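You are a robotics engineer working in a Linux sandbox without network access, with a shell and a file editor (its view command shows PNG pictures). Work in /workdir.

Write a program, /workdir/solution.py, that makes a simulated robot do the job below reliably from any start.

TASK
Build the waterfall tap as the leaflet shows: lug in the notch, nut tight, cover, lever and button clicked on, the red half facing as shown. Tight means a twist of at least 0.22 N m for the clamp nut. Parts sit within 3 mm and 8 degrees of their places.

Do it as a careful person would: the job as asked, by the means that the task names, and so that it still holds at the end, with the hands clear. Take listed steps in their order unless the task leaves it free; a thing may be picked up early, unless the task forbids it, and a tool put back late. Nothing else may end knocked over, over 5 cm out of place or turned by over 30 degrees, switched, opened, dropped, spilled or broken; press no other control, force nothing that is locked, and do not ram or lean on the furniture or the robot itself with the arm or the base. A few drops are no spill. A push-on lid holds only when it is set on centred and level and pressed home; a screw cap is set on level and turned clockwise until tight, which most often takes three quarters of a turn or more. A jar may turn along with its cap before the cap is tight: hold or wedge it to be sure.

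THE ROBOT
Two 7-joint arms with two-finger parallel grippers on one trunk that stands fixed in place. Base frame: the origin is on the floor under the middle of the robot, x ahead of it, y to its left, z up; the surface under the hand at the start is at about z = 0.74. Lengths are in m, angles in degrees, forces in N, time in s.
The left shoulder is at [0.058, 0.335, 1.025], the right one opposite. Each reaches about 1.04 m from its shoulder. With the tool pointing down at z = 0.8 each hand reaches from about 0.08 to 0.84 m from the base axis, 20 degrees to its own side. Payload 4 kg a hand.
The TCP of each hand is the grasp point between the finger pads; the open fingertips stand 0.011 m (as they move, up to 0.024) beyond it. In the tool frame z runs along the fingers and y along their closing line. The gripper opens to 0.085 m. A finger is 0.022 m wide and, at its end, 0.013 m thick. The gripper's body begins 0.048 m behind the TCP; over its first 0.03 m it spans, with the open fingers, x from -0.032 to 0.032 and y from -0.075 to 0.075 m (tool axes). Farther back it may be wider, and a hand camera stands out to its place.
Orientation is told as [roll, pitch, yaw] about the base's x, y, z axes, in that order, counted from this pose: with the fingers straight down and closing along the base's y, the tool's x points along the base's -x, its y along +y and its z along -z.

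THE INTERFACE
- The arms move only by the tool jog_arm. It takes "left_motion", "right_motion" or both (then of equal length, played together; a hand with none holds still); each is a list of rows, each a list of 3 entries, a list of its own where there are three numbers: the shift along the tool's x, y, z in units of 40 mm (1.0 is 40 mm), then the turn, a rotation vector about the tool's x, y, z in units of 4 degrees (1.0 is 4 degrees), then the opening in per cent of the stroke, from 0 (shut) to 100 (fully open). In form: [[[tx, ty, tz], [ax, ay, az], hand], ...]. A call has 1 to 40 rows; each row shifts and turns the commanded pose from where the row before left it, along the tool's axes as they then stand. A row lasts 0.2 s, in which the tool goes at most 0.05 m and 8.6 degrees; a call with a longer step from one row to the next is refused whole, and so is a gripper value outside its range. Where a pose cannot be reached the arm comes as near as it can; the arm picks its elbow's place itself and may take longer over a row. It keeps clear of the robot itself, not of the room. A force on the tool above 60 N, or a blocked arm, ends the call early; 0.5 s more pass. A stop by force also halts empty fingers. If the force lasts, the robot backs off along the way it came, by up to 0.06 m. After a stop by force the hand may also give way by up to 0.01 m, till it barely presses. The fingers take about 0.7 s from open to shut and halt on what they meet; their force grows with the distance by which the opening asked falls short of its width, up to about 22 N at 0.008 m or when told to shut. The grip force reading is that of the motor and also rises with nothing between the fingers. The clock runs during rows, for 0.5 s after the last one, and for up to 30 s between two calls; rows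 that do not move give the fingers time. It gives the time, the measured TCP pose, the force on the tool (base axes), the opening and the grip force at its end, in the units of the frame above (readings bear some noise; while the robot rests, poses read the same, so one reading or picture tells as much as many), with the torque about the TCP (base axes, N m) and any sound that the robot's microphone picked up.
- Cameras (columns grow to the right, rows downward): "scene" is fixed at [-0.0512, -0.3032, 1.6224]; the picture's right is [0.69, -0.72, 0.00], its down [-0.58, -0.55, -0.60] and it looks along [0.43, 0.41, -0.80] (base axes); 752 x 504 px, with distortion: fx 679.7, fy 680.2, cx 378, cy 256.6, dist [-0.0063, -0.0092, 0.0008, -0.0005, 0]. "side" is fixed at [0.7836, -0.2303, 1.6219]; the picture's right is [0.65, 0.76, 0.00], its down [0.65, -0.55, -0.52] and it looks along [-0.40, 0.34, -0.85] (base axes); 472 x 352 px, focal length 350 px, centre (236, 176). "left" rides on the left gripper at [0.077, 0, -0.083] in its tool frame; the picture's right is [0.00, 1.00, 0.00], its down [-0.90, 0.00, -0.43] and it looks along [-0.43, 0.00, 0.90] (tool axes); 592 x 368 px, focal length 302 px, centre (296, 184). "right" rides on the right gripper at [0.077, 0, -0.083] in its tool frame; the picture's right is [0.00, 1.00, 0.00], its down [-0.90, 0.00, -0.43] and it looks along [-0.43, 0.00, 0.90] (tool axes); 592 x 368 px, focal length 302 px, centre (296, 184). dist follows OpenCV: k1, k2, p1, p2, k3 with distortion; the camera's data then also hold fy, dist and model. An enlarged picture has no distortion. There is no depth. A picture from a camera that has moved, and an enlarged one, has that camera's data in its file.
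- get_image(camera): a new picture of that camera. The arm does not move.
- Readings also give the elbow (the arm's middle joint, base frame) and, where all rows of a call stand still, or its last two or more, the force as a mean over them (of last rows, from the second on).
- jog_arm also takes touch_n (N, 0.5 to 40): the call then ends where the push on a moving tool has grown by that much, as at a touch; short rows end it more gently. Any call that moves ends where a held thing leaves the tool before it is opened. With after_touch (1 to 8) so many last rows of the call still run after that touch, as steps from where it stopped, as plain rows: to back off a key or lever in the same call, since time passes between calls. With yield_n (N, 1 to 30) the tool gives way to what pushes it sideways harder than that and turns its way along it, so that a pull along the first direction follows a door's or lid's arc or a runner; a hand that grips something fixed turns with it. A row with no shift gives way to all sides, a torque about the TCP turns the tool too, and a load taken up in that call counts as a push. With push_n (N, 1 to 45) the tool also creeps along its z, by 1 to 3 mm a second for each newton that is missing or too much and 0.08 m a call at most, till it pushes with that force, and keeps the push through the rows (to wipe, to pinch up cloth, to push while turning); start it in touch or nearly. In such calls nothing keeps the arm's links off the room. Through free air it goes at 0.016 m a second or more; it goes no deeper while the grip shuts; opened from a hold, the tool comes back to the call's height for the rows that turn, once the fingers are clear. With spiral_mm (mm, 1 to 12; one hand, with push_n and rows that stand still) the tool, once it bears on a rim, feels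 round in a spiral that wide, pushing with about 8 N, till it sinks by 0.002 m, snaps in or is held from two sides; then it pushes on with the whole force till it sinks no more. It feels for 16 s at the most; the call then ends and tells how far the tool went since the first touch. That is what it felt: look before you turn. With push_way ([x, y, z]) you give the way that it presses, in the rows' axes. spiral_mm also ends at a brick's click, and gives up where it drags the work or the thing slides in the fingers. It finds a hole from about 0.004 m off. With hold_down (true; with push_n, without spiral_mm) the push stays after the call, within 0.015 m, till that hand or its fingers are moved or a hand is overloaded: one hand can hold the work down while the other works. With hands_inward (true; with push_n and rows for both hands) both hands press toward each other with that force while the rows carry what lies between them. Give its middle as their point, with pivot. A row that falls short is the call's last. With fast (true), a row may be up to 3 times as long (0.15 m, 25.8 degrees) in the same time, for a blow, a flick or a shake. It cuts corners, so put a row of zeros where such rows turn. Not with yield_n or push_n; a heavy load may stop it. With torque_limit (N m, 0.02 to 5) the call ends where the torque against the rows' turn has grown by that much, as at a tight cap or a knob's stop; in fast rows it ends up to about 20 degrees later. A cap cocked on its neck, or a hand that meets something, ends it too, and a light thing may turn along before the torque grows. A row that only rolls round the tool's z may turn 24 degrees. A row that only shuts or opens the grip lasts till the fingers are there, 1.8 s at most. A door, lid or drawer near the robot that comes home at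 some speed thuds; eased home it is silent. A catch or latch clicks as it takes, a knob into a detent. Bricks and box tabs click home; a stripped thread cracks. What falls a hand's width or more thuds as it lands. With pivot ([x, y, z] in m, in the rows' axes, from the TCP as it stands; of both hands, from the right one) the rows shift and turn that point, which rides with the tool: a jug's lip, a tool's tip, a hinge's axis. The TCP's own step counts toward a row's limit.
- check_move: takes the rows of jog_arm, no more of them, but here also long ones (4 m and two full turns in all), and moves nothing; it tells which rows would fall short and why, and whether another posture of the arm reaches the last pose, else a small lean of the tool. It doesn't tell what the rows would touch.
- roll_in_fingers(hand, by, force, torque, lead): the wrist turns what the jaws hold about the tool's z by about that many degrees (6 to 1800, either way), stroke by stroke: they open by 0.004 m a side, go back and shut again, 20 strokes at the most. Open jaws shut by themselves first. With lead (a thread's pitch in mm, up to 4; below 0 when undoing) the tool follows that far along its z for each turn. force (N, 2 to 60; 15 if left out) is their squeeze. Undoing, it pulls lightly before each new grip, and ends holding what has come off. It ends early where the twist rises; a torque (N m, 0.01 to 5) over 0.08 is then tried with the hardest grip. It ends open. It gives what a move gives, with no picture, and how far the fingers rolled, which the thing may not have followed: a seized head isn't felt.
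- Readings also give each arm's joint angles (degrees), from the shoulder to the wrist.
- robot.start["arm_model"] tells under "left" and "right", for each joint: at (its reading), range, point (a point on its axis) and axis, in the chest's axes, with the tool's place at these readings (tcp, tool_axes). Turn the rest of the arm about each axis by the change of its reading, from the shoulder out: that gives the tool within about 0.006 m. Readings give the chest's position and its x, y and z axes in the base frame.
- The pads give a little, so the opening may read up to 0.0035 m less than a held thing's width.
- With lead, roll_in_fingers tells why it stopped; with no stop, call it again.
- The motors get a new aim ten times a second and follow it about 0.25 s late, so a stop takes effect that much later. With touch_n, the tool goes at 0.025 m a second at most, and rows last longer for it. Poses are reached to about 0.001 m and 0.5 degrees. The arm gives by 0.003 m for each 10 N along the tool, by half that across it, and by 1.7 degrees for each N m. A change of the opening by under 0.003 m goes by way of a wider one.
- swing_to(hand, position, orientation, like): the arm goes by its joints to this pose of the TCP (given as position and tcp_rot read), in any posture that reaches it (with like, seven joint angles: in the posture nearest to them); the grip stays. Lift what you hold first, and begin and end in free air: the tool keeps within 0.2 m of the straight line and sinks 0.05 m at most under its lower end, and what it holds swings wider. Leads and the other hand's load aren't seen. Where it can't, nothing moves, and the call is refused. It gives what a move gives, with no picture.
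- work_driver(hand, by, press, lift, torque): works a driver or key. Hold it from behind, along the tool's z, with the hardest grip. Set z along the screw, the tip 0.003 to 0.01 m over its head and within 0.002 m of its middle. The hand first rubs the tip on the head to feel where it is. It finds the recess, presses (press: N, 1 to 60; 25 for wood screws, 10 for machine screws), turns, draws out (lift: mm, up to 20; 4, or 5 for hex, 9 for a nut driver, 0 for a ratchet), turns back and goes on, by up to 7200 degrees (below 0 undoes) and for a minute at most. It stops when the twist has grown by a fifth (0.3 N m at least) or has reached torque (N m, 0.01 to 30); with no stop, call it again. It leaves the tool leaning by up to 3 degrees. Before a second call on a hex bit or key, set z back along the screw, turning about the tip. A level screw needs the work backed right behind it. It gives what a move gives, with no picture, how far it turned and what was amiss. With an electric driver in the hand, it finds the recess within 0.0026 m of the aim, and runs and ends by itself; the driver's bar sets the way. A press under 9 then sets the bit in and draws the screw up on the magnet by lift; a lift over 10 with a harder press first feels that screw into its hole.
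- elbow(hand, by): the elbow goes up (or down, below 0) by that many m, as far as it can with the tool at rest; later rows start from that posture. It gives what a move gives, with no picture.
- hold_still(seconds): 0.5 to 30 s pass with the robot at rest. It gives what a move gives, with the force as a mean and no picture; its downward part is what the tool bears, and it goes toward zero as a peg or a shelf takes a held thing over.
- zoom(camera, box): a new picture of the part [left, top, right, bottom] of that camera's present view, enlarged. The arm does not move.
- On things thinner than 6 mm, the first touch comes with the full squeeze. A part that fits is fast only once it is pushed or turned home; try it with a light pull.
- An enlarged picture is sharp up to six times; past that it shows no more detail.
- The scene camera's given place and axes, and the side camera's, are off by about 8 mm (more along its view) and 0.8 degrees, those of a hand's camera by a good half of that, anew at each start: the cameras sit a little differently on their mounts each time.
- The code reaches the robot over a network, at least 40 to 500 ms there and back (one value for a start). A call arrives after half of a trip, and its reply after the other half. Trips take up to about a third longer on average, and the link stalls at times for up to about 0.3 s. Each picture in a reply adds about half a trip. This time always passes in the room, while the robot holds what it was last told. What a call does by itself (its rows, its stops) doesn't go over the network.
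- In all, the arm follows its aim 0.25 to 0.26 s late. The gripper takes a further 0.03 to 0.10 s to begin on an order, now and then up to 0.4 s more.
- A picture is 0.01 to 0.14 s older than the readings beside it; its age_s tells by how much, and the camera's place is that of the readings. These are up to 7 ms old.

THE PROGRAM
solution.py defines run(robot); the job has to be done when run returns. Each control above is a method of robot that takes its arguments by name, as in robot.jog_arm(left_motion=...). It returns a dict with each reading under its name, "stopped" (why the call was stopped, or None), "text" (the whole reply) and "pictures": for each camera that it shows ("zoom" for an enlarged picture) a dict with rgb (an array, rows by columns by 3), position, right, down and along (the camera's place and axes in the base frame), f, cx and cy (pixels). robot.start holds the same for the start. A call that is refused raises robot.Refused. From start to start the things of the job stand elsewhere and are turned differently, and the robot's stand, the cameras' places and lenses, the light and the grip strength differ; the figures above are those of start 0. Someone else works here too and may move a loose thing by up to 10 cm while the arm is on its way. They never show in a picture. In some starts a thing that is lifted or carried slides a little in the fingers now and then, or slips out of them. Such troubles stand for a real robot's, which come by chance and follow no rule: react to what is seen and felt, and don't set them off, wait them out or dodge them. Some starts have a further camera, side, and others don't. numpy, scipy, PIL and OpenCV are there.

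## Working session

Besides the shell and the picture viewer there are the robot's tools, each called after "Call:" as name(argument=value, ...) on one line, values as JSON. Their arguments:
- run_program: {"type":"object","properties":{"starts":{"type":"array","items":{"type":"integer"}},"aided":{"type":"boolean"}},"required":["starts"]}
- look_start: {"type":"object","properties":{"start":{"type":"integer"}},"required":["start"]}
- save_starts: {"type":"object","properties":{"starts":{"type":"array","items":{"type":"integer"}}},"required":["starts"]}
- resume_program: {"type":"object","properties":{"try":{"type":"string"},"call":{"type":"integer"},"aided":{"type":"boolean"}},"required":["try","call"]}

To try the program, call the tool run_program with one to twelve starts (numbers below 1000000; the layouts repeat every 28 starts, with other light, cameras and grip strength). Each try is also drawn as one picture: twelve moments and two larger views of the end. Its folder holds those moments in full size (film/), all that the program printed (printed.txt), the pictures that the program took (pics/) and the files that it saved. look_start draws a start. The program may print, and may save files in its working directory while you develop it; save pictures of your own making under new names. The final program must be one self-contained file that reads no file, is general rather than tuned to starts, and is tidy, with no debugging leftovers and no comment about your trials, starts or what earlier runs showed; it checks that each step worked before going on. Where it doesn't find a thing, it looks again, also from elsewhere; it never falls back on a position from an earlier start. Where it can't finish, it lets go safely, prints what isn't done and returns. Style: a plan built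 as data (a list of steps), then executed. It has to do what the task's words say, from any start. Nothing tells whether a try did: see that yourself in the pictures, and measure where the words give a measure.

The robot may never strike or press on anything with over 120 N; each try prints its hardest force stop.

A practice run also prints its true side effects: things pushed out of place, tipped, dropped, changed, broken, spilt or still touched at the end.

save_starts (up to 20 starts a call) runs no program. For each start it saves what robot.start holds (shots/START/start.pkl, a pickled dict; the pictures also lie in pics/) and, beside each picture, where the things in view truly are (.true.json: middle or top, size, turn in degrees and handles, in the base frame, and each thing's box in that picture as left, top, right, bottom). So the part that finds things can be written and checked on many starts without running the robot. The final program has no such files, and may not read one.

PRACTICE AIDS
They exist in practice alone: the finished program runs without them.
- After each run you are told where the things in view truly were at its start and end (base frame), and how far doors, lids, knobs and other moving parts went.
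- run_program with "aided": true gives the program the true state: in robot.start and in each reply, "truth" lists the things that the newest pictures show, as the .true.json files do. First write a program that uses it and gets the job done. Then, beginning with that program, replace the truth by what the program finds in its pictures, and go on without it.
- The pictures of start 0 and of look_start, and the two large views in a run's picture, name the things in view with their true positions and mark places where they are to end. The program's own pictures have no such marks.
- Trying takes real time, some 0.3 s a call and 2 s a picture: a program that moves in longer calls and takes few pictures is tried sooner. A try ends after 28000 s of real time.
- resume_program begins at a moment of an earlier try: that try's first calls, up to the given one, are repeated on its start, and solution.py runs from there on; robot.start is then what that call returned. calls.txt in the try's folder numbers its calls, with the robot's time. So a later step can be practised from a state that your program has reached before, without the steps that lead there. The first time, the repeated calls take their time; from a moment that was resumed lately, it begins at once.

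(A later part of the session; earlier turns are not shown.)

```bash
cd /workdir; cat src/a_shapes.py src/b_vision.py
```

```text
"""Builds the waterfall tap: comb, cartridge, nut, cover, lever, button and pop-up rod.

Things are found by fitting models of their shapes to the hand cameras' pictures.
Lengths are in mm and angles in degrees; z counts from the nominal table top.
A pose is a 4 x 4 matrix.
"""
from collections import namedtuple
from contextlib import suppress
from functools import lru_cache
from itertools import product

import cv2
import numpy as np
from scipy.ndimage import gaussian_filter1d
from scipy.spatial import cKDTree
from scipy.spatial.transform import Rotation

TABLE_HEIGHT = 740.0
X, Y, Z = np.eye(3)


# ---------------------------------------------------------------- geometry

def unit(v):
    return v / (np.linalg.norm(v, axis=-1, keepdims=True) + 1e-12)


def pose(at=(0, 0, 0), turn=(0, 0, 0)):
    """The pose with this origin and this rotation vector."""
    matrix = np.eye(4)
    matrix[:3, :3] = Rotation.from_rotvec(np.asarray(turn, float), degrees=True).as_matrix()
    matrix[:3, 3] = at
    return matrix


def about(point, turn):
    """The turn by this rotation vector about a point."""
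    return pose(point, turn) @ pose(np.negative(point))


def inverse(matrix):
    return np.linalg.inv(matrix)


def carry(matrix, points):
    return np.asarray(points, float) @ matrix[:3, :3].T + matrix[:3, 3]


def turn_of(matrix):
    return Rotation.from_matrix(matrix[:3, :3]).as_rotvec(degrees=True)


def bearing(v):
    return np.degrees(np.arctan2(v[1], v[0]))


def heading(angle):
    return np.array([np.cos(np.radians(angle)), np.sin(np.radians(angle)), 0.0])


def angle_between(a, b):
    return np.degrees(np.arccos(np.clip(unit(a) @ unit(b), -1, 1)))


def steps_between(low, high, spacing):
    count = max(1, int(round((high - low) / spacing)))
    return low + (np.arange(count) + 0.5) * (high - low) / count


def both_ways(most, step):
    return np.arange(-most, most + step / 2, step)


def at_height(xy, z):
    return np.column_stack([xy, np.broadcast_to(z, len(xy))])


# ---------------------------------------------------------------- shapes

class Solid:
    """An upright piece of a thing. `shows` names the edges that pictures show well:
    t(op), b(ottom) and s(ides); `trust` is their weight in a fine measurement.
    `tint` is its colour, where that is dependable."""

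    def __init__(self, z, bevel=0.0, shows='tbs', trust=1.0, tint=None):
        self.low, self.high = z
        self.bevel, self.shows, self.trust, self.tint = bevel, shows, trust, tint

    def distance(self, points):
        """Signed distance of points from the solid, below zero inside."""
        across = self.distance_across(points[..., 0], points[..., 1])
        along = np.maximum(self.low - points[..., 2], points[..., 2] - self.high)
        return np.where((across > 0) & (along > 0), np.hypot(across, along), np.maximum(across, along))

    def edges(self, eye, spacing):
        """Points on the edges and their directions, side by side in one array."""
        found = [np.zeros((0, 6))]
        for letter, z, inset in (('t', self.high, self.bevel), ('b', self.low, 0.0)):
            if letter in self.shows:
                xy, way = self.rim(inset, spacing)
                found.append(np.hstack([at_height(xy, z), at_height(way, 0)]))
        if 's' in self.shows:
            heights = steps_between(self.low, self.high - self.bevel, spacing)
            found.append(np.array([[*xy, z, 0, 0, 1] for xy in self.flanks(eye) for z in heights]))
        return np.vstack(found)

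    def skin(self, spacing, inset=0.0):
        """Points all over the surface."""
        rim = self.rim(0.0, spacing)[0]
        grid = np.stack(np.meshgrid(*(steps_between(a, b, spacing)
                                      for a, b in zip(rim.min(0), rim.max(0)))), -1).reshape(-1, 2)
        face = grid[self.distance_across(*grid.T) < -inset]
        levels = np.linspace(self.low + inset, self.high - inset, int((self.high - self.low) / spacing) + 2)
        return np.vstack([at_height(face, self.high), at_height(face, self.low)]
                         + [at_height(rim, z) for z in levels])


class Tube(Solid):
    def __init__(self, radius, z, bore=0.0, at=(0, 0), **looks):
        super().__init__(z, **looks)
        self.radius, self.bore, self.at = radius, bore, np.array(at, float)

    def distance_across(self, x, y):
        r = np.hypot(x - self.at[0], y - self.at[1])
        return np.maximum(r - self.radius, self.bore - r) if self.bore else r - self.radius

    def rim(self, inset, spacing):
        points, ways = [], []
        for r in filter(None, (self.radius - inset, self.bore)):
            angles = steps_between(0, 2 * np.pi, min(spacing / r, np.pi / 6))
            points.append(self.at + r * np.column_stack([np.cos(angles), np.sin(angles)]))
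            ways.append(np.column_stack([-np.sin(angles), np.cos(angles)]))
        return np.vstack(points), np.vstack(ways)

    def flanks(self, eye):
        toward = eye[:2] - self.at
        spread = np.degrees(np.arccos(min(1.0, self.radius / (np.linalg.norm(toward) + 1e-9))))
        return [self.at + self.radius * heading(bearing(toward) + side)[:2] for side in (spread, -spread)]


class Prism(Solid):
    def __init__(self, corners, z, **looks):
        """The corners of a convex outline, counter-clockwise."""
        super().__init__(z, **looks)
        self.corners = np.array(corners, float)
        sides = np.roll(self.corners, -1, axis=0) - self.corners
        self.lengths, self.ways = np.linalg.norm(sides, axis=1), unit(sides)
        self.normals = self.ways[:, ::-1] * [1, -1]

    def distance_across(self, x, y):
        return np.max([(x - c[0]) * n[0] + (y - c[1]) * n[1] for c, n in zip(self.corners, self.normals)], axis=0)

    def rim(self, inset, spacing):
        rows = np.array([[*(corner + s * way - inset * normal), *way]
                         for corner, way, normal, length in zip(self.corners, self.ways, self.normals, self.lengths)
                         if length > 1
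                         for s in steps_between(inset, length - inset, spacing)])
        return rows[:, :2], rows[:, 2:]

    def flanks(self, eye):
        return self.corners


def box(x, y, z, **looks):
    (x0, x1), (y0, y1) = sorted(x), sorted(y)
    return Prism([(x0, y0), (x1, y0), (x1, y1), (x0, y1)], z, **looks)


def ring_of(radius, angles, at=(0, 0)):
    return [np.add(at, radius * heading(a)[:2]) for a in angles]


class Body(namedtuple('Body', 'solids pose')):
    """Solids at a pose."""

    def distance(self, points):
        local = carry(inverse(self.pose), points)
        return np.min([solid.distance(local) for solid in self.solids], axis=0)

    def skin(self, spacing):
        return carry(self.pose, np.vstack([solid.skin(spacing) for solid in self.solids]))

    def ball(self):
        """The middle and the radius of a ball round the body."""
        skin = self.skin(4)
        middle = (skin.min(0) + skin.max(0)) / 2
        return middle, np.linalg.norm(skin - middle, axis=1).max()


# Every part has its origin in the middle of its foot, z up, and x where the spout points in the end.
PLATE_HEIGHT = 13.5
TAP = [
    box((-62, 48), (-62, 62), (0, PLATE_HEIGHT), bevel=0.5, shows='t', trust=0.02, tint='dark'),
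    *(Prism(ring_of(4.7, range(0, 360, 60), (x, y)), (14, 17), shows='t', tint='pale')
      for x in (-50, 36) for y in (-50, 50)),
    Tube(25, (14, 104), bore=16, shows=''),
    Tube(19, (104, 116), bore=16.2, bevel=0.8, shows='t'),
    Tube(8.2, (14, 52.3), bore=4.4, at=(-42, 0), shows='t', trust=0.3),
    box((20, 123), (-19.6, 19.6), (57, 62), shows=''),
    *(box((20, 123), (16.3 * side, 19.6 * side), (62, 76), shows='') for side in (-1, 1)),
]
COMB = [
    box((-6, 6), (-16, 16), (15, 27), bevel=0.4, tint='grey'),
    box((-6, 6), (-16, 16), (0, 15), shows='bs'),
]
CARTRIDGE = [
    Tube(15, (2, 41.4), bevel=0.2, tint='blue'),
    Tube(14, (0, 2), shows=''),
    Tube(10.5, (42, 57), tint='grey'),
    box((-4.5, 4.5), (-4.5, 4.5), (57, 69.8), shows='ts'),
    box((-3, 3), (-3, 3), (69.8, 71.3), shows='t'),
    box((14.5, 18.1), (-2.7, 2.7), (30, 40), shows='ts', tint='yellow'),
]
NUT = [
    Tube(22.3, (13, 16.1), bore=11, bevel=0.5, shows='t'),
    Tube(22.3, (0, 13), bore=19, shows='bs'),
]
COVER = [
    Tube(11.1, (23, 24.7), bore=10.9, shows='t'),
    Tube(23.4, (15, 18.6), shows='t', trust=0.2, tint='grey'),
    Tube(25, (0, 15), bore=22.6, shows='bs', trust=0.5),
]
LEVER = [
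    Tube(22, (18, 24.1), bore=7, bevel=2, shows='t', tint='grey'),
    Tube(22, (0, 18), shows='s'),
    box((19, 65), (-11.5, 11.5), (17, 23.8), bevel=1.5, shows='t', tint='grey'),
]
BUTTON = [
    Prism(ring_of(8, range(180, 361, 30)), (14, 14.8), shows='', tint='red'),
    Prism(ring_of(8, range(0, 181, 30)), (14, 14.8), shows='', tint='blue'),
    box((-7.5, 7.5), (-0.01, 0.01), (14, 14.8), shows='t'),
    Tube(8.2, (13.5, 14.8), shows='t'),
    Tube(9.5, (6.5, 13.5), shows='bs', trust=0.3),
    Tube(6.3, (0, 6.5), shows='bs', trust=0.3),
]
ROD = [
    Tube(5.4, (88, 92), shows='t'),
    Tube(7, (76, 88), shows='s'),
    Tube(5.4, (70, 76), shows='b'),
    Tube(3, (0, 70), shows='bs'),
]
BESIDE_ROD = [Tube(6.3, (0, 66), shows='s')]
STAND = [Tube(27, (0, 32), bore=4.4, bevel=0.8, tint='brown')]
LEAFLET_FOOT = [box((0, 14), (-210, 210), (0, 4), shows='t', tint='grey')]
LEAFLET = [box((0, 6), (-225, 225), (0, 315))]
LEAFLET_LEAN = 32.0

# A part that has fallen over shows other edges, and a round one may have rolled by any angle.
FALLEN_COMB = [
    box((-6, 6), (-16, 16), (13.5, 27), bevel=0.4, tint='grey'),
    *(box((-6, 6), (y - 0.9, y + 0.9), (0, 13.5), shows='bs') for y in np.linspace(-15.1, 15.1, 7)),
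]
FALLEN_CARTRIDGE = [*CARTRIDGE[:3], Tube(5, (57, 71), shows='')]
FALLEN_NUT = [
    Tube(19, (13, 16.1), bore=11, shows='tb'),
    Tube(22.3, (0, 16.1), bore=19, shows='bs'),
]
FALLEN_COVER = [
    COVER[0],
    Tube(22.6, (17, 19), bore=18, shows='', tint='grey'),
    Tube(25, (0, 15), bore=22.6, shows='b', tint='grey'),
]
FALLEN_LEVER = [
    Tube(22, (0, 24.1), shows='b', tint='grey'),
    box((-4.8, 4.8), (-4.8, 4.8), (0, 1), shows='b'),
    box((19, 65), (-11.5, 11.5), (17, 23.8), shows='b', tint='grey'),
]
FALLEN_BUTTON = [
    Tube(8.2, (13.5, 14.8), shows='t'),
    Tube(9.5, (6.5, 13.5), shows='bs'),
    Tube(6.6, (0, 6.5), shows='bs', tint='grey'),
]
FALLEN_ROD = [ROD[0], Tube(7, (76, 88), shows='s', tint='grey'), ROD[2], Tube(3, (0, 70), shows='bs', tint='grey')]


def finger_reach(gap):
    """How far the fingertips stand beyond the TCP at this opening."""
    return np.sqrt(57.2 ** 2 - (gap / 2 - 4.9) ** 2) - 32.7


def hand_solids(gap):
    """The gripper in its tool frame: the fingers and the palm, then the wrist, the camera and the arm's end."""
    tip, inner = finger_reach(gap), gap / 2
    fingers = [box((-half, half), (side * inner, side * (inner + thickness)), (tip - back, tip - front))
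               for side in (-1, 1)
               for half, thickness, front, back in ((11, 8, 0, 38), (11, 14, 6, 38), (13, 22, 24, 45), (14, 32, 36, 58))]
    knuckles = [box((-20, 20), (side * max(inner - 3, 1), side * 75), (-78, min(tip - 52, -28))) for side in (-1, 1)]
    return fingers + knuckles + [box((-32, 32), (-48, 48), (-78, -48)),
                                 box((-60, 44), (-45, 45), (-130, -78)),
                                 box((44, 108), (-25, 25), (-125, -72)),
                                 Tube(48, (-330, -130))]


# ---------------------------------------------------------------- pictures

CAMERA_PLACE = np.array([77.0, 0.0, -83.0])
CAMERA_AXES = np.array([[0, 1, 0], [-0.9026, 0, -0.4306], [-0.4306, 0, 0.9026]]).T
FAINT_EDGE = 0.03


def to_mm(position):
    return np.asarray(position, float) * 1000 - TABLE_HEIGHT * Z


def ramp(value, low, high):
    return np.clip((value - low) / (high - low), 0, 1)


def sample(image, uv):
    """The image's values at these pixel positions, of any array shape."""
    flat = uv.reshape(-1, 2).astype(np.float32)
    grid = np.resize(flat, (len(flat) // 1000 + 1, 1000, 2))
    values = cv2.remap(image, grid, None, cv2.INTER_LINEAR, borderMode=cv2.BORDER_REPLICATE)
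    return values.reshape(-1, *image.shape[2:])[:len(flat)].reshape(uv.shape[:-1] + image.shape[2:])


def edge_field(image, faint):
    """Edges as vectors at twice the angle of their normals, nearly of unit length where distinct."""
    gx, gy = (cv2.Sobel(image, cv2.CV_32F, *order, scale=1 / 8) for order in ((1, 0), (0, 1)))
    xx, yy, xy = (gx * gx).sum(2), (gy * gy).sum(2), (gx * gy).sum(2)
    return np.dstack([xx - yy, 2 * xy]) / (xx + yy + faint ** 2)[..., None]


def thinned(points, count):
    return points[np.random.default_rng(0).permutation(len(points))[:count]]


def doubled(normals):
    return np.stack([normals[..., 0] ** 2 - normals[..., 1] ** 2, 2 * normals[..., 0] * normals[..., 1]], -1)


class View:
    """A hand camera's picture. `mount` holds the camera's error on its hand, shared by all its views."""

    def __init__(self, picture, tool, gap, mount):
        self.tool, self.mount = tool, mount
        self.hand = Body(hand_solids(gap), tool)
        told = pose(to_mm(picture['position']))
        told[:3, :3] = Rotation.from_matrix(np.array([picture[k] for k in ('right', 'down', 'along')]).T).as_matrix()
        self.socket = tool @ pose(CAMERA_PLACE)
        self.aim = inverse(self.socket) @ told
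        self.focal, self.centre = picture['f'], np.array([picture['cx'], picture['cy']]) - 0.5
        self.image = np.log(cv2.GaussianBlur(picture['rgb'].astype(np.float32), (0, 0), 1.0) + 25)
        self.size = np.array(self.image.shape[1::-1])
        self.field = edge_field(self.image, FAINT_EDGE)
        self.tints = self.find_tints()

    def find_tints(self):
        """How surely each pixel has each tint, most of them told against the colour of the table."""
        red, green, blue = np.moveaxis(self.image, 2, 0)
        warmth = red - blue
        wood = (warmth > np.percentile(warmth, 40)) & (green > np.percentile(green, 25))
        r, g, b = np.median(self.image[wood], axis=0)
        return {'red': ramp(red - green - (r - g), 0.2, 0.45),
                'brown': ramp(red - green - (r - g), 0.02, 0.12),
                'blue': ramp(-warmth, 0.25, 0.5),
                'grey': ramp(r - b - warmth, 0.3 * (r - b), 0.7 * (r - b) + 0.02),
                'yellow': ramp(green - blue - (g - b), 0.05, 0.25),
                'dark': ramp(g - green, 0.15, 0.45) * ramp(r - b - warmth, 0, 0.5 * (r - b) + 0.02),
                'pale': ramp(g - green, 0.6, 0.3)}

    @property
    def camera(self):
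        return self.socket @ pose(self.mount[:3], self.mount[3:]) @ self.aim

    def project(self, points):
        local = carry(inverse(self.camera), points)
        return self.centre + self.focal * local[..., :2] / np.maximum(local[..., 2:], 1e-3)

    def scale_at(self, point):
        """Pixels to the mm at this point."""
        return self.focal / np.linalg.norm(point - self.camera[:3, 3])

    def frames(self, uv):
        return ((uv > 2) & (uv < self.size - 3)).all(-1)

    def shows(self, points, bodies):
        """Which points lie in the picture with nothing in front of them."""
        shown = self.frames(self.project(points))
        shown[shown] = in_sight(points[shown], self.camera[:3, 3], bodies)
        shown[shown] = in_sight(points[shown], self.camera[:3, 3], [self.hand], lambda far: far - SIGHT_STEPS[22:])
        return shown

    def edges(self, body, others, spacing):
        """The body's edges that this view can see: points in its frame, pixels, normals and solids' numbers."""
        eye = carry(inverse(body.pose), self.camera[:3, 3])
        edges = np.vstack([at_height(solid.edges(eye, spacing), i) for i, solid in enumerate(body.solids)])
        edges = edges[self.shows(carry(body.pose, edges[:, :3]), [body, *others])]
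        uv = self.project(carry(body.pose, edges[:, :3]))
        ways = self.project(carry(body.pose, edges[:, :3] + edges[:, 3:6])) - uv
        broadside = np.linalg.norm(ways, axis=1) > 0.3 * self.scale_at(body.pose[:3, 3])
        return edges[broadside, :3], uv[broadside], unit(ways[broadside, ::-1] * [1, -1]), edges[broadside, 6].astype(int)


SIGHT_STEPS = np.r_[0.8, 1.5, 2.5, np.arange(4, 40, 2), np.arange(40, 170, 4)]


def in_sight(points, eye, bodies, depths=lambda far: SIGHT_STEPS):
    far = np.linalg.norm(eye - points, axis=1, keepdims=True)
    rays = points[:, None] + unit(eye - points)[:, None] * np.maximum(depths(far), 0)[..., None]
    free = np.ones(len(points), bool)
    for body in bodies:
        free[free] = body.distance(rays[free]).min(axis=1, initial=1) > -0.15
    return free


# ---------------------------------------------------------------- searching the table

class Chart:
    """A part of the table as several views show it from above, at any height."""

    def __init__(self, views, middle, span, margin, cell, screens=()):
        """Things are sought within `span` of the middle and may stand out by `margin`.
        What lies behind the hand or one of the screens in a view doesn't count."""
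        self.cell, self.screens, self.border = cell, screens, int(margin / cell) + 2
        halves = [int(half / cell) + self.border for half in np.broadcast_to(span, 2)]
        self.sheet = middle[:2] + cell * np.stack(np.meshgrid(*(np.arange(-n, n + 1) for n in halves)), -1)
        self.grid = self.sheet[self.border:-self.border, self.border:-self.border]
        self.views, self.layers = views, {}
        self.sources = [self.prepare(view) for view in views]

    def prepare(self, view):
        """The view's colours and tints, smoothed to the cell's size, and where nothing hides the table."""
        clear = np.zeros(view.size[::-1], np.float32)
        clear[3:-3, 3:-3] = 1
        for body in [Body(view.hand.solids[:10], view.tool), *self.screens]:
            for solid in body.solids:
                outline = view.project(carry(body.pose, solid.skin(12)))
                cv2.fillConvexPoly(clear, cv2.convexHull(np.clip(outline, -3e3, 3e3).astype(np.int32)), 0)
        blur = 0.4 * self.cell * view.focal / view.camera[2, 3]
        maps = np.dstack([view.image, *view.tints.values()])
        return cv2.GaussianBlur(maps, (0, 0), blur), cv2.erode(clear, np.ones((5, 5)))

    def layer(self, height):
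        """The mean over the views of the edge field and of the tints at this height."""
        if height not in self.layers:
            total, count = 0, 0
            points = np.dstack([self.sheet, np.full(self.sheet.shape[:2], height)])
            for view, (maps, clear) in zip(self.views, self.sources):
                uv = view.project(points).astype(np.float32)
                weight = cv2.remap(clear, uv, None, cv2.INTER_NEAREST)[..., None]
                flat = cv2.remap(maps, uv, None, cv2.INTER_LINEAR)
                field = cv2.GaussianBlur(edge_field(flat[..., :3].copy(), 0.09), (0, 0), 0.6)
                total, count = total + weight * np.dstack([field, flat[..., 3:]]), count + weight
            mean = np.moveaxis(total / np.maximum(count, 1), 2, 0)
            self.layers[height] = dict(zip(('cos', 'sin', *self.views[0].tints), np.ascontiguousarray(mean)))
        return self.layers[height]

    def pattern(self, body):
        """What the body looks like from above: level edges, points of each tint, and the table round it."""
        eye = body.pose[:3, 3] + 3000 * Z
        edges = np.vstack([s.edges(carry(inverse(body.pose), eye), self.cell) for s in body.solids])
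        points, ways = carry(body.pose, edges[:, :3]), edges[:, 3:] @ body.pose[:3, :3].T
        keep = (np.abs(ways[:, 2]) < 0.7) & (points[:, 2] > 2) & in_sight(points, eye, [body])
        patches = {}
        for solid in filter(lambda s: s.tint, body.solids):
            skin = carry(body.pose, solid.skin(1.5 * self.cell, inset=0.5))
            patches.setdefault(solid.tint, []).extend(skin[body.distance(skin + 1.5 * Z) > 1])
        patches = {tint: np.array(skin)[in_sight(np.array(skin), eye, [body])] for tint, skin in patches.items() if skin}
        outline = cv2.convexHull(body.skin(4)[:, :2].astype(np.float32))[:, 0]
        around = at_height(np.vstack([outline + 9 * heading(angle)[:2] for angle in range(0, 360, 30)]), 0)
        around = around[[cv2.pointPolygonTest(outline, tuple(p[:2]), True) < -7 for p in around]]
        patches = {tint: thinned(skin, 40) for tint, skin in patches.items() if len(skin)}
        return points[keep], unit(ways[keep]), patches, thinned(around, 30)

    def respond(self, points, name, weights=1.0):
        """For every cell, the weighted mean of one map over these points placed there."""
        rows, columns = self.grid.shape[:2]
        total = np.zeros((rows, columns), np.float32)
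        corners = np.clip(np.round(points[:, :2] / self.cell).astype(int) + self.border, 0, 2 * self.border)
        for (x, y), height, weight in zip(corners, np.round(points[:, 2] / 3) * 3, np.resize(weights, len(points)).tolist()):
            total += weight * self.layer(height)[name][y:y + rows, x:x + columns]
        return total / len(points)

    def search(self, body, yaws, allowed=None, count=1):
        """The likeliest poses, with their scores, of a body that rests as given, turned by any of these yaws."""
        points, ways, patches, around = self.pattern(body)
        scores = []
        for yaw in yaws:
            spin = pose(turn=yaw * Z)
            wanted = -doubled(carry(spin, ways))
            edge = sum(self.respond(carry(spin, points), name, wanted[:, i]) for i, name in enumerate(('cos', 'sin')))
            tints = [self.respond(carry(spin, skin), tint) for tint, skin in patches.items()]
            alone = 1 - 0.8 * self.respond(carry(spin, around), 'grey')
            scores.append(edge * alone * (0.25 + 0.75 * np.mean(tints, axis=0) if tints else 1))
        best, which = np.max(scores, axis=0), np.argmax(scores, axis=0)
        if allowed is not None:
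            best[~allowed] = -1
        found = []
        for _ in range(count):
            cell = np.unravel_index(best.argmax(), best.shape)
            found.append((best[cell], pose([*self.grid[cell], 0], yaws[which[cell]] * Z) @ body.pose))
            best[np.linalg.norm(self.grid - self.grid[cell], axis=2) < 15] = -1
        return found


# ---------------------------------------------------------------- fitting

def common_shift(view, uv, normals, reach):
    """The shift in pixels that brings most of these edges onto the picture's edges."""
    stride = max(1.0, reach / 14)
    field = cv2.GaussianBlur(view.field, (0, 0), 0.6 * stride)
    span = np.arange(-reach, reach + stride / 2, stride)
    shifts = np.stack(np.meshgrid(span, span), -1).reshape(-1, 2)
    agreement = (sample(field, uv + shifts[:, None]) * doubled(normals)).sum(2).mean(1)
    return shifts[np.argmax(agreement * (1 - 0.1 * (shifts ** 2).sum(1) / reach ** 2))]


def nearest_edges(view, uv, normals, reach):
    """How far along its normal each edge lies in the picture, and how distinct it is there."""
    span = np.arange(-np.ceil(reach) - 2, np.ceil(reach) + 3)
    lines = uv[:, None] + normals[:, None] * span[:, None]
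    sideways = normals[:, None, ::-1] * [1, -1]
    profile = np.mean([sample(view.image, lines + k * sideways) for k in (-2, 0, 2)], axis=0)
    slope = np.linalg.norm(profile[:, 2:] - profile[:, :-2], axis=2) / 2
    before, here, after = slope[:, :-2], slope[:, 1:-1], slope[:, 2:]
    strength = here ** 2 / (here ** 2 + FAINT_EDGE ** 2)
    merit = strength * here ** 0.3 * np.exp(-(span[2:-2] / reach) ** 2) * (here >= before) * (here >= after)
    pick = np.arange(len(uv)), merit.argmax(1)
    fraction = (after - before)[pick] / (2 * (2 * here - before - after)[pick] + 1e-9)
    return span[2:-2][pick[1]] + np.clip(fraction, -0.5, 0.5), strength[pick] * (merit[pick] > 0)


def fit(views, solids, model, spreads, others=(), slack=3.0, spacing=1.5):
    """Finds the values for which the pose model(values) puts the solids' edges on those in the views.

    The values start at zero and are expected within `spreads`; the edges may lie `slack` mm off.
    The whole outline is shifted into place first, then each solid's, then each bit of edge.
    """
    spreads = np.asarray(spreads, float)
    values = np.zeros(len(spreads))
    stages = [('whole', slack)] + [('solid', r) for r in (5.0, 3.0, 2.0) if r < slack / 3]
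    for grain, reach in stages + [('edge', r) for r in (1.6, 1.2, 0.9, 0.7, 0.5, 0.5)]:
        body = Body(solids, model(values))
        marks = []
        for view in views:
            points, uv, normals, owners = view.edges(body, others, spacing)
            scale = view.scale_at(body.pose[:3, 3])
            if len(points) < 8:
                continue
            if grain == 'edge':
                offsets, weights = nearest_edges(view, uv, normals, max(2.0, reach * scale))
                weights = 4 * weights * np.array([solid.trust for solid in solids])[owners]
            else:
                offsets, weights = np.zeros((2, len(uv)))
                for group in [owners == i for i in set(owners)] if grain == 'solid' else [owners >= 0]:
                    offsets[group] = normals[group] @ common_shift(view, uv[group], normals[group], reach * scale)
                    weights[group] = min(1.0, 30 / group.sum()) * (group.sum() >= 8)
            marks.append((view, points, uv + offsets[:, None] * normals, normals / scale, weights))
        if not marks:
            break

        def misses(trial):
            place = model(trial)
            return np.concatenate([((view.project(carry(place, points)) - goal) * normals).sum(1)
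                                   for view, points, goal, normals, _ in marks])

        for _ in range(2):
            miss = misses(values)
            slopes = np.column_stack([misses(values + step) - miss for step in 0.01 * np.eye(len(values))]) / 0.01
            change = np.zeros(len(values))
            for _ in range(6):
                weights = np.concatenate([mark[4] for mark in marks]) / (1 + ((miss + slopes @ change) / (0.4 * reach)) ** 2)
                change = -np.linalg.solve(slopes.T * weights @ slopes + np.diag(spreads ** -2),
                                          slopes.T * weights @ miss + values / spreads ** 2)
            values = values + change
    return model(values)


def scan(views, solids, places, others=()):
    """How well the solids' edges agree with the views at each of these poses, which lie near the first."""
    places, total, count = np.array(places), 0, 0
    for view in views:
        points, _, normals, _ = view.edges(Body(solids, places[0]), others, 1.2)
        if len(points):
            field = cv2.GaussianBlur(view.field, (0, 0), 0.35 * view.scale_at(places[0, :3, 3]))
            uv = view.project(points @ places[:, :3, :3].transpose(0, 2, 1) + places[:, None, :3, 3])
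            total, count = total + (sample(field, uv) * doubled(normals)).sum((1, 2)), count + len(points)
    return total / max(count, 1) + np.zeros(len(places))


def likeness(views, body, others=()):
    """How well the views agree with the body where it is, from 0 to 1: edges in place, and tints."""
    edges, tints = [], {}
    for view in views:
        points, uv, normals, _ = view.edges(body, others, 1.5)
        if len(points):
            reach = max(1.0, 0.5 * view.scale_at(body.pose[:3, 3]))
            lines = uv[:, None] + normals[:, None] * np.linspace(-reach, reach, 5)[:, None]
            edges.extend((sample(view.field, lines) * doubled(normals)[:, None]).sum(2).max(1))
        for solid in filter(lambda s: s.tint, body.solids):
            skin = carry(body.pose, solid.skin(3.0, inset=0.7))
            skin = skin[view.shows(skin, [body, *others])]
            tints.setdefault(solid.tint, []).extend(sample(view.tints[solid.tint], view.project(skin)))
    if len(edges) < 12:
        return 0.0
    tints = [np.mean(values) for values in tints.values() if len(values) > 3]
    return float(np.mean(edges) * (0.5 + 0.5 * np.mean(tints) if tints else 1))


def spin_of(views, body, others):
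    """By how much the views show a body turned about its z; zero unless that is plain."""
    spins = both_ways(44, 2)
    scores = gaussian_filter1d([likeness(views, Body(body.solids, body.pose @ pose(turn=spin * Z)), others) for spin in spins], 2.5)
    return spins[np.argmax(scores + 0.01 * (spins == 0))]
```

```bash
cd /workdir; cat src/c_arm.py src/d_parts.py
```

```text
# ---------------------------------------------------------------- the arms

STRAIGHT_DOWN = pose(turn=180 * Y)
STROKE = 85.0
WRIST_BACK = 309.5
UPPER_ARM, FOREARM = 421.0, 314.0
ARM_LENGTH = (290.0, 728.0)
TRUNK_FRONT = 190.0
GUARD_FORCE = 6.0


class Setback(Exception):
    """A step went wrong in a way that another attempt may mend."""


def tool_pose(at, yaw, lean=(0, 0, 0)):
    """The tool pointing down, turned by yaw, then leant by a level rotation vector."""
    return pose(at, lean) @ pose(turn=yaw * Z) @ STRAIGHT_DOWN


def sighting(target, distance, yaw, slant, lean):
    """The tool pose from which the camera sees the target `slant` degrees off the tool's axis."""
    return tool_pose(target, yaw, lean) @ pose(-CAMERA_PLACE - distance * heading(90 + slant)[[0, 2, 1]])


def yaw_and_lean(tool):
    lean = unit(np.cross(-Z, tool[:3, 2])) * angle_between(-Z, tool[:3, 2])
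    return bearing(-(pose(turn=-lean) @ tool)[:3, 0]), lean


def raised(place, by):
    return pose(by * Z) @ place


class Arm:
    """One arm with its gripper and camera. `tool` is its measured pose, `aim` the commanded one."""

    def __init__(self, robot, side):
        self.robot, self.side = robot, side
        self.outward = 1 if side == 'left' else -1
        chest, axes = robot.start['chest position'], np.array(robot.start['chest axes'])
        self.shoulder = to_mm(chest + robot.start['arm_model'][side]['point'][1] @ axes)
        self.mount, self.clicked, self.leftmost = np.zeros(6), False, np.inf
        self.read(robot.start)
        self.aim, self.opening = self.tool, min(self.gap, STROKE)

    def read(self, reply):
        self.reply = reply
        self.clicked |= any(line.startswith('heard') and ('snap' in line or 'click' in line)
                            for line in reply.get('text', '').splitlines())
        self.tool = pose(to_mm(reply[self.side + '_position']))
        turn = Rotation.from_euler('xyz', reply[self.side + '_tcp_rot'], degrees=True)
        self.tool[:3, :3] = turn.as_matrix() @ STRAIGHT_DOWN[:3, :3]
        self.gap = 1000 * reply[self.side + '_grip_width']
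        self.force = np.array(reply[self.side + '_wrist_force'])  #DBG
        self.elbow = to_mm(reply[self.side + '_elbow'])
        self.joints = np.array(reply[self.side + '_joint angles'])
        trace(self, reply)  #DBG

    # What the arm can reach

    def to_wrist(self, tool):
        return carry(tool, -WRIST_BACK * Z) - self.shoulder

    def easy_yaw(self, tool):
        """The yaw at which the last joint is in the middle of its range."""
        return bearing(self.to_wrist(tool)) + 180 - 12 * self.outward

    def twist(self, tool):
        """How far the pose turns the last joint from the middle of its range."""
        return (yaw_and_lean(tool)[0] - self.easy_yaw(tool) + 180) % 360 - 180

    def strain(self, tool):
        """A cost that grows toward the limits of the arm and is infinite past them."""
        length, twist = np.linalg.norm(self.to_wrist(tool)), abs(self.twist(tool))
        wrist = carry(tool, -WRIST_BACK * Z)
        if twist > 148 or not ARM_LENGTH[0] < length < ARM_LENGTH[1]:
            return np.inf
        if min(tool[0, 3], wrist[0]) < TRUNK_FRONT or wrist[1] > self.leftmost:
            return np.inf
        roll, flex, turn = np.abs(self.posture(tool)[4:])
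        if not 15 < flex < 112 or turn > 150:
            return np.inf
        return (length / 500 + 2 * ramp(length, 690, 730) + ramp(length, 360, 290) + ramp(max(twist, turn), 60, 160)
                + ramp(flex, 100, 115) + ramp(flex, 45, 15) + ramp(roll, 90, 120))

    def to_elbow(self, tool):
        """From the shoulder to the elbow, when that is up."""
        wrist = self.to_wrist(tool)
        length = np.linalg.norm(wrist)
        spread = np.arccos(min(1.0, (length ** 2 + UPPER_ARM ** 2 - FOREARM ** 2) / (2 * length * UPPER_ARM)))
        return UPPER_ARM * (np.cos(spread) * unit(wrist) + np.sin(spread) * unit(Z - unit(wrist) * unit(wrist)[2]))

    def posture(self, tool):
        """Roughly the joint angles that reach the pose with the elbow up."""
        wrist, elbow = self.to_wrist(tool), self.to_elbow(tool)
        forearm, hinge = unit(wrist - elbow), heading(bearing(wrist) + 90)
        knuckle = unit(np.cross(forearm, tool[:3, 2]))
        turn = bearing([-knuckle @ tool[:3, 1], knuckle @ tool[:3, 0]]) + 12 * self.outward
        turn = self.twist(tool) + (turn - self.twist(tool) + 180) % 360 - 180
        return np.array([-self.outward * bearing(wrist), bearing([elbow[2], elbow @ heading(bearing(wrist))]), 0,
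                         angle_between(elbow, forearm), self.outward * bearing([knuckle @ hinge, knuckle @ np.cross(forearm, hinge)]),
                         angle_between(forearm, tool[:3, 2]), -self.outward * turn])

    def bones(self, tool):
        """Points along the arm at this pose, from the palm to the elbow."""
        ends = carry(tool, -70 * Z), self.shoulder + self.to_elbow(tool)
        return np.vstack([np.linspace(self.shoulder + self.to_wrist(tool), end, 7) for end in ends])

    def nearness(self, tool, bones):
        """A cost for coming near the other arm's bones, infinite where the arms might meet."""
        apart = np.linalg.norm(self.bones(tool)[:, None] - bones, axis=2).min()
        return np.inf if apart < 170 else 2 * ramp(apart, 240, 170)

    def nearest_yaw(self, at, yaw):
        """The yaw nearest to this one that the arm takes with ease at a place."""
        upright = tool_pose(at, yaw)
        return self.easy_yaw(upright) + np.clip(self.twist(upright), -90, 90)

    # Moving

    def jog(self, path, **options):
        """Runs through these poses, one to a row, and tells why the arm stopped early, if it did.
        As the tool leans, the elbow drifts outward, so it is raised again on the way."""
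        while path:
            count = next((i for i, tool in enumerate(path[:40]) if angle_between(tool[:3, 2], path[0][:3, 2]) > 15), 40)
            goals, path = path[:count], path[count:]
            steps = [inverse(before) @ goal for before, goal in zip([self.aim, *goals], goals)]
            rows = [[(step[:3, 3] / 40).tolist(), (turn_of(step) / 4).tolist(), 100 * self.opening / STROKE] for step in steps]
            self.read(self.robot.jog_arm(**{self.side + '_motion': rows}, **options))
            self.aim = goals[-1]
            stopped = self.reply['stopped'] or ('the arm fell short' if 'out of reach' in self.reply['text'] else None)
            if stopped or 'push_n' in options or np.linalg.norm(self.tool[:3, 3] - self.aim[:3, 3]) > 15:
                self.aim = self.tool
            if stopped:
                return stopped
            sag = (self.shoulder + self.to_elbow(self.tool) - self.elbow)[2]
            if path and sag > 10:
                before = self.elbow, self.joints  #DBG
                self.read(self.robot.elbow(hand=self.side, by=sag / 1000))
                note('  elbow', self.side, sag, *before, self.elbow, self.joints, self.tool[:3, 3] - self.aim[:3, 3], self.reply['stopped'])  #DBG
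        return None

    def route(self, goals, stride):
        """Rows from the aim through these poses, turning the way that the last joint allows."""
        yaw, lean = yaw_and_lean(self.aim)
        yaw += 360 * round((self.easy_yaw(self.aim) - self.outward * self.joints[6] - yaw) / 360)
        here, path = np.r_[self.aim[:3, 3], yaw, lean], []
        for goal in goals:
            there = np.r_[goal[:3, 3], self.easy_yaw(goal) + self.twist(goal), yaw_and_lean(goal)[1]]
            change = there - here
            if np.linalg.norm(change[:2]) < 1 and abs(change[3]) > 355:
                change[3] -= 360 * np.sign(change[3])
            rows = max(np.linalg.norm(change[:3]) / stride, (abs(change[3]) + np.linalg.norm(change[4:])) / 8)
            for share in np.linspace(0, 1, int(np.ceil(rows - 0.01)) + 1)[1:]:
                now = here + share * change
                path.append(tool_pose(now[:3], now[3], now[4:]))
            here = here + change
        return path

    def move(self, *goals, stride=35.0, **options):
        """Goes through these poses and comes to rest at the last."""
        stopped = self.jog(self.route(goals, stride) + [goals[-1]] * 3, **options)
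        if stopped:
            raise Setback(stopped)

    def overhead(self, tool, level):
        """The pose raised to this level, and as much more upright as the arm's reach asks."""
        yaw, lean = yaw_and_lean(tool)
        options = [tool_pose([*tool[:2, 3], max(level, tool[2, 3])], yaw, share * lean) for share in (1, 0.75, 0.5, 0.25, 0)]
        return next((option for option in options if self.strain(option) < np.inf), options[0]) if level > tool[2, 3] else tool

    def travel(self, goal, level, loaded=False):
        """Rises till the TCP is at this level, goes across and comes down to the goal."""
        lifted = [self.overhead(place, level) for place in (self.aim, goal)]
        if loaded:
            return self.move(*lifted, goal)
        self.move(*lifted)
        if np.abs(self.joints - self.posture(self.aim))[[0, 2]].max() > 30:
            self.change_posture(self.overhead(goal, level + 30))
        if self.aim[2, 3] > goal[2, 3] + 0.1:
            self.move(goal)

    def change_posture(self, tool):
        """Takes the elbow-up posture again, from which the arm drifts as it moves; the tool waits at this pose."""
        self.move(tool)
        turn = Rotation.from_matrix(tool[:3, :3] @ STRAIGHT_DOWN[:3, :3].T).as_euler('xyz', degrees=True)
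        try:
            self.read(self.robot.swing_to(hand=self.side, position=((tool[:3, 3] + TABLE_HEIGHT * Z) / 1000).tolist(),
                                          orientation=turn.tolist(), like=self.posture(tool).tolist()))
        except self.robot.Refused as refusal:
            print('REFUSED', refusal)  #DBG
            return
        DBG['swings'] = DBG.get('swings', 0) + 1  #DBG
        if self.reply['stopped']:
            self.aim = self.tool
        self.move(tool)

    def settle(self, goal, point):
        """Goes gently to the goal, then corrects by the measured pose till this point of the tool is in place."""
        self.move(goal, stride=5.0, touch_n=GUARD_FORCE)
        for _ in range(5):
            miss = carry(goal, point) - carry(self.tool, point)
            if np.linalg.norm(miss * [1, 1, 0.3]) < 0.2:
                break
            self.move(pose(0.8 * miss) @ self.aim)
        DBG.setdefault('turns', []).append(np.linalg.norm(turn_of(inverse(goal) @ self.tool)))  #DBG

    def lower(self, depth, force, stride=2.0):
        """Goes straight down till it has gone this deep or pushes with this force; tells whether it touched."""
        goal = raised(self.aim, -depth)
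        return bool(self.jog(self.route([goal], stride) + [goal] * 2, touch_n=force))

    def set_opening(self, opening):
        self.opening = float(np.clip(opening, 0, STROKE))
        return self.jog([self.aim])

    # Looking

    def viewpoint(self, target, distance, twist, slant, lean=(0, 0, 0)):
        """A pose for looking at the target, leant toward the shoulder as far as the arm's length asks."""
        toward_shoulder = unit(np.cross(Z, self.shoulder - target))
        for extra in range(0, 50, 4):
            leaning = lean + extra * toward_shoulder
            tool = sighting(target, distance, self.easy_yaw(tool_pose(target, 0, leaning)) + twist, slant, leaning)
            if np.linalg.norm(self.to_wrist(tool)) < ARM_LENGTH[1] - 25:
                break
        return tool

    def look(self, target=None, radius=None):
        """A picture of all that is in view, or an enlarged one of a ball round the target."""
        if target is None:
            reply = self.robot.get_image(camera=self.side)
        else:
            lens = self.robot.start['pictures'][self.side]
            size = np.array(lens['rgb'].shape[1::-1])
            socket = self.tool @ pose(CAMERA_PLACE) @ pose(self.mount[:3], self.mount[3:])
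            local = carry(inverse(socket), target) @ CAMERA_AXES
            middle = (lens['cx'], lens['cy']) + lens['f'] * local[:2] / local[2]
            half = size / 2 * np.clip(2 * lens['f'] * radius / local[2] / size[1], 1 / 6, 1)
            middle = np.clip(middle, half, size - half)
            reply = self.robot.zoom(camera=self.side, box=[int(round(v)) for v in (*(middle - half), *(middle + half))])
        record(self, reply)  #DBG
        return View(reply['pictures'][self.side if target is None else 'zoom'], self.tool, self.gap, self.mount)


# ---------------------------------------------------------------- the parts and how to hold them

Hold = namedtuple('Hold', 'width band spins axes', defaults=[pose()])
Hold.__doc__ = """The fingers shut to `width` on a band of heights, at any of these turns about z.
Heights and turns are told in `axes`, a pose in the part's frame."""

Rest = namedtuple('Rest', 'solids yaws match holds tilt pose', defaults=[(), 0, pose()])
Rest.__doc__ = """A way in which a thing rests on the table, with its z `tilt` degrees off the vertical.
It is sought at these yaws and counts as found from a likeness of `match`.
A fallen part is handed over from its first hold; the others serve to move it aside."""

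Seat = namedtuple('Seat', 'poses entry clicks keyed short', defaults=[False, False, 0.0])
Seat.__doc__ = """Poses in which a part may be let go, `short` of the bottom; it first meets the seat `entry` higher.
On a keyed seat it matters which way the part faces."""

Move = namedtuple('Move', 'cost arm hold opening pick goal seat')

ALL_ROUND = range(0, 360, 15)
FINE_YAWS = range(0, 360, 6)
LEVEL, CROSSWISE, ASLANT = (0, 180), (90, 270), (25, 155, 205, 335)


def tilted(tilt, middle, height):
    """A part tilted about its y, with the point `middle` of its axis this high over the origin."""
    return pose(height * Z, tilt * Y) @ pose(-middle * Z)


def on_tap(at, yaws):
    return [pose(at, yaw * Z) for yaw in yaws]


RESTS = {
    'nut': [Rest(NUT, [0], 0.76, [Hold(44.6, (4, 15), ALL_ROUND)]),
            Rest(FALLEN_NUT, [0], 0.76, [Hold(44.6, (0, 12), ALL_ROUND)], 180, tilted(180, 16.1, 0))],
    'lever': [Rest(LEVER, FINE_YAWS, 0.46, [Hold(44, (5, 22), LEVEL + ASLANT), Hold(44, (13, 22), LEVEL + ASLANT)]),
              Rest(FALLEN_LEVER, FINE_YAWS, 0.5, [Hold(44, (0, 10), LEVEL + ASLANT)], 180, tilted(180, 24.1, 0))],
    'stand': [Rest(STAND, [0], 0.5)],
    'cover': [Rest(COVER, [0], 0.48, [Hold(50, (4, 16), ALL_ROUND)]),
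              Rest(FALLEN_COVER, [0], 0.5, [Hold(50, (0, 12), ALL_ROUND)], 180, tilted(180, 24.7, 0))],
    'cartridge': [Rest(CARTRIDGE, range(0, 360, 12), 0.48, [Hold(21, (44, 57), ALL_ROUND)]),
                  Rest(FALLEN_CARTRIDGE, FINE_YAWS, 0.5, [Hold(30, (4, 28), LEVEL), Hold(30, (4, 28), ASLANT)], 90, tilted(90, 25, 15))],
    'button': [Rest(BUTTON, range(0, 360, 12), 0.44, [Hold(19, (7, 14), ALL_ROUND)]),
               Rest(FALLEN_BUTTON, range(0, 360, 12), 0.53, [], 65, tilted(65, 0, 6)),
               Rest(FALLEN_BUTTON, range(0, 360, 12), 0.53,
                    [Hold(13.2, (0, 5), LEVEL), Hold(14.8, (-5, 5), CROSSWISE, pose(7.4 * Z, -90 * Y))], 90, tilted(90, 8, 9.5)),
               Rest(FALLEN_BUTTON, [0], 0.56, [Hold(13.2, (0, 5), ALL_ROUND)], 180, tilted(180, 14.8, 0))],
    'comb': [Rest(COMB, range(0, 180, 10), 0.46, [Hold(12, (16, 27), CROSSWISE), Hold(32, (16.5, 27), LEVEL)]),
             Rest(FALLEN_COMB, FINE_YAWS, 0.56,
                  [Hold(32, (0, 13), LEVEL), Hold(27, (-3.5, 6), CROSSWISE, pose(13.5 * Z, -90 * Y))], 90, tilted(90, 13.5, 6)),
             Rest(FALLEN_COMB, FINE_YAWS, 0.45, [Hold(12, (0, 13), CROSSWISE)], 90, tilted(90, 13.5, 16) @ pose(turn=90 * Z)),
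             Rest(FALLEN_COMB, range(0, 180, 6), 0.56, [Hold(32, (0, 13), LEVEL)], 180, tilted(180, 27, 0))],
    'rod': [Rest(ROD, [0], 0.45, [Hold(14, (77, 90), ALL_ROUND)]),
            Rest(FALLEN_ROD, range(0, 360, 3), 0.37,
                 [Hold(6, (44, 66), LEVEL), Hold(14, (77, 88), LEVEL), Hold(6, (18, 40), LEVEL)], 90, tilted(87, 50, 5.6))],
}
SEATS = {
    'comb': Seat(on_tap((75, 0, 62), LEVEL), 14),
    'cartridge': Seat(on_tap(76 * Z, [0]), 40, keyed=True),
    'nut': Seat(on_tap(111 * Z, ALL_ROUND), 10),
    'cover': Seat(on_tap(104 * Z, ALL_ROUND), 18, clicks=True),
    'lever': Seat(on_tap(133 * Z, [0]), 15, clicks=True, keyed=True),
    'button': Seat(on_tap(151 * Z, [0]), 6, clicks=True, keyed=True),
    'rod': Seat(on_tap((-42, 0, 14), ALL_ROUND), 39),
}
MAY_SWING, MAY_SPIN = ('lever', 'rod'), ('cartridge', 'button')
ROD_IN_STAND = pose(4 * Z)
ROD_RELEASES = (0.0, 20.0, 28.0)
NUT_TRAVEL, NUT_TORQUE = 6.0, 0.3
PAD_HALF_WIDTH = 11.0
FINGER_PLAYS = (16.0, 8.0)
PITCHES = (0, 12, 24, 32, 42, 52, 90, 102, 114, 126, 138, 156, 168, 180)
OVERLAPS = (-13, -10, -7, -4, -3, -1, 2, 4, 6, 8, 11, 14, 17)
MOST_LEAN = 52
HOVER = 70.0


def grasps(hold, tilt):
    """Tool poses, with their costs, on a part that rests at this tilt.
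    The fingers close along its y, and a corner of the pads is at an end of the band."""
    reach, band = finger_reach(hold.width), np.outer(np.linspace(*hold.band, 25), Z)
    tilt += round(turn_of(hold.axes)[1])
    for pitch, side, across in product(PITCHES, (1, -1), OVERLAPS):
        if abs(pitch - tilt) > MOST_LEAN or side < 0 and pitch in LEVEL:
            continue
        upper = 1 if pitch < 90 else -1
        corner = side * upper * PAD_HALF_WIDTH, 0, reach
        grasp = tool_pose((-side * across, 0, hold.band[upper < 0]), 0, -side * pitch * Y) @ pose(np.negative(corner))
        x, _, z = carry(inverse(grasp), band).T
        covered = (np.abs(x) < PAD_HALF_WIDTH + 0.1) & (z < reach + 0.1)
        length = covered.mean() * np.ptp(hold.band)
        if length > 3.5 and (abs(x[covered].mean()) < 7 or 20 < pitch < 160):
            off_middle = abs(across + 10) / 4 if tilt == 90 else abs(x[covered].mean()) / (4 + abs(pitch - tilt) / 4)
            yield abs(pitch - tilt) / 10 + 2.5 * (1 - covered.mean()) + off_middle + 0.3 * (side * pitch > 0), grasp


def room_between(one, other):
    """The least distance between two hands that come to the same part, open or shut."""
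    gaps = product((one.hold.width, one.opening), (other.hold.width, other.opening), (0, 20))
    return min(Body(hand_solids(first), one.pick).distance(carry(other.pick @ pose(-back * Z), hand_skin(second))).min()
               for first, second, back in gaps)


def meetings(give, take, spot):
    """Poses of a part at this spot in the air, with their costs, at which two hands hold it from either side."""
    axis = Rotation.align_vectors(give.pick[:3, 2] - take.pick[:3, 2], Z)[0].as_rotvec(degrees=True)
    for slope, swing, roll in product((90, 65, 115, 45, 135), (0, 25, -25), range(0, 360, 30)):
        place = tool_pose(spot, roll, -give.arm.outward * slope * heading(swing)) @ inverse(pose(take.pick[:3, 3], axis))
        tools = [(move.arm, place @ move.pick @ pose(-back * Z)) for move in (give, take) for back in (0, HOVER)]
        leans = np.array([angle_between(tool[:3, 2], -Z) for _, tool in tools])
        if leans.max() < 97:
            yield sum(arm.strain(tool) for arm, tool in tools) / 2 + np.ptp(leans) / 60 + abs(swing) / 50, place


def way_out(tool, lift):
    """From a grasp straight up by `lift`, then back along the fingers."""
    return [tool, raised(tool, lift), raised(tool, lift) @ pose(-HOVER * Z)]


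@lru_cache
def hand_skin(gap):
    solids = hand_solids(gap)
    return np.vstack([Body(solids[:10], pose()).skin(4), Body(solids[10:], pose()).skin(10)])


class Clutter:
    """Everything that a hand must keep clear of, as points."""

    def __init__(self, bodies):
        self.bodies = bodies
        skins = [body.skin(12 if body.solids is LEAFLET else 4) for body in bodies]
        self.tree = cKDTree(np.vstack(skins))
        self.owners = np.repeat(np.arange(len(bodies)), [len(skin) for skin in skins])

    def room(self, tool, hand):
        """The distance of the hand's skin from the nearest thing, up to 12 mm."""
        skin = carry(tool, hand)
        far, nearest = self.tree.query(skin, distance_upper_bound=14)
        near = far < min(14, far.min() + 4)
        return min([12, *(self.bodies[i].distance(skin[near]).min() for i in set(self.owners[nearest[near]]))])

    def crowding(self, tool, lift, hand):
        """A cost for the hand's way to and from this pose, infinite where it would touch a thing or the table."""
        _, lifted, hover = way_out(tool, lift)
        way = [raised(tool, 6), lifted, lifted @ pose(-HOVER / 3 * Z), lifted @ pose(-HOVER / 1.5 * Z), hover]
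        if carry(tool, hand)[:, 2].min() < 1.9 or self.room(tool, hand) < 0.7:
            return np.inf
        room = min(self.room(place, hand) for place in way)
        return np.inf if room < 2.5 else 4 * ramp(room, 6.5, 2.5) ** 2 + ramp(room, 12, 6)

    def hidden(self, points, tool):
        """The share of these points that the camera can't see from this tool pose."""
        return 1 - in_sight(points, carry(tool, CAMERA_PLACE), self.bodies).mean()


class Load:
    """A part in the fingers. `held` is its pose in the tool's frame, `home` a pose at which it can be put back."""

    def __init__(self, name, rest, move, place, home):
        self.name, self.rest, self.move, self.home, self.arm = name, rest, move, home, move.arm
        self.held = self.taken = inverse(move.arm.tool) @ place
        self.slip = np.zeros(4)

    @property
    def place(self):
        return self.arm.tool @ self.held

    @property
    def body(self):
        return Body(self.rest.solids, self.place)

    def tool_for(self, goal, above=0.0):
        return raised(goal, above) @ inverse(self.held)

    def track(self, views, others):
        """Measures how the part lies in the fingers, in which it may slide down, swing or spin.
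        The first view is the holding hand's own."""
        solids, tool = self.rest.solids, self.arm.tool
        pinch = carry(tool @ self.taken, np.mean(self.move.hold.band) * Z)
        swing = 16.0 if self.name in MAY_SWING else 0.0

        def model(slip):
            return pose(slip[0] * tool[:3, 1] + slip[1] * Z) @ about(pinch, tool[:3, :2] @ slip[2:]) @ tool @ self.taken

        slips = np.array(list(product(both_ways(1.5, 0.5), np.arange(-12, 1.3, 0.6), [0], both_ways(swing, 0.5))))
        changes = np.abs(slips - self.slip).sum(1)
        slips = slips[changes.argsort()]
        places = [model(slip) for slip in slips]
        scores = scan(views, solids, places, others) - 0.005 * np.sort(changes)
        if self.name == 'rod':  # Unlike a gap or a glint of its width, the rod has no edges right beside it.
            scores -= 0.4 * scan(views, BESIDE_ROD, places, others)
        self.slip = slips[scores.argmax()]
        if self.name in MAY_SPIN:
            self.taken = self.taken @ pose(turn=spin_of(views[:1], Body(solids, model(self.slip)), others) * Z)
        seen = fit(views if swing else views[:1], solids, lambda change: model(self.slip + change),
                   (0.5, 0.5, 0.01 + swing / 60, 0.01 + swing / 16), others, slack=0.5, spacing=0.8)
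        show_load(self, views, seen, others, self.slip)  #DBG
        if likeness(views, Body(solids, seen), others) < 0.5 * self.rest.match:
            raise Setback(f'the {self.name} is not seen in the fingers')
        self.held = inverse(tool) @ seen
```

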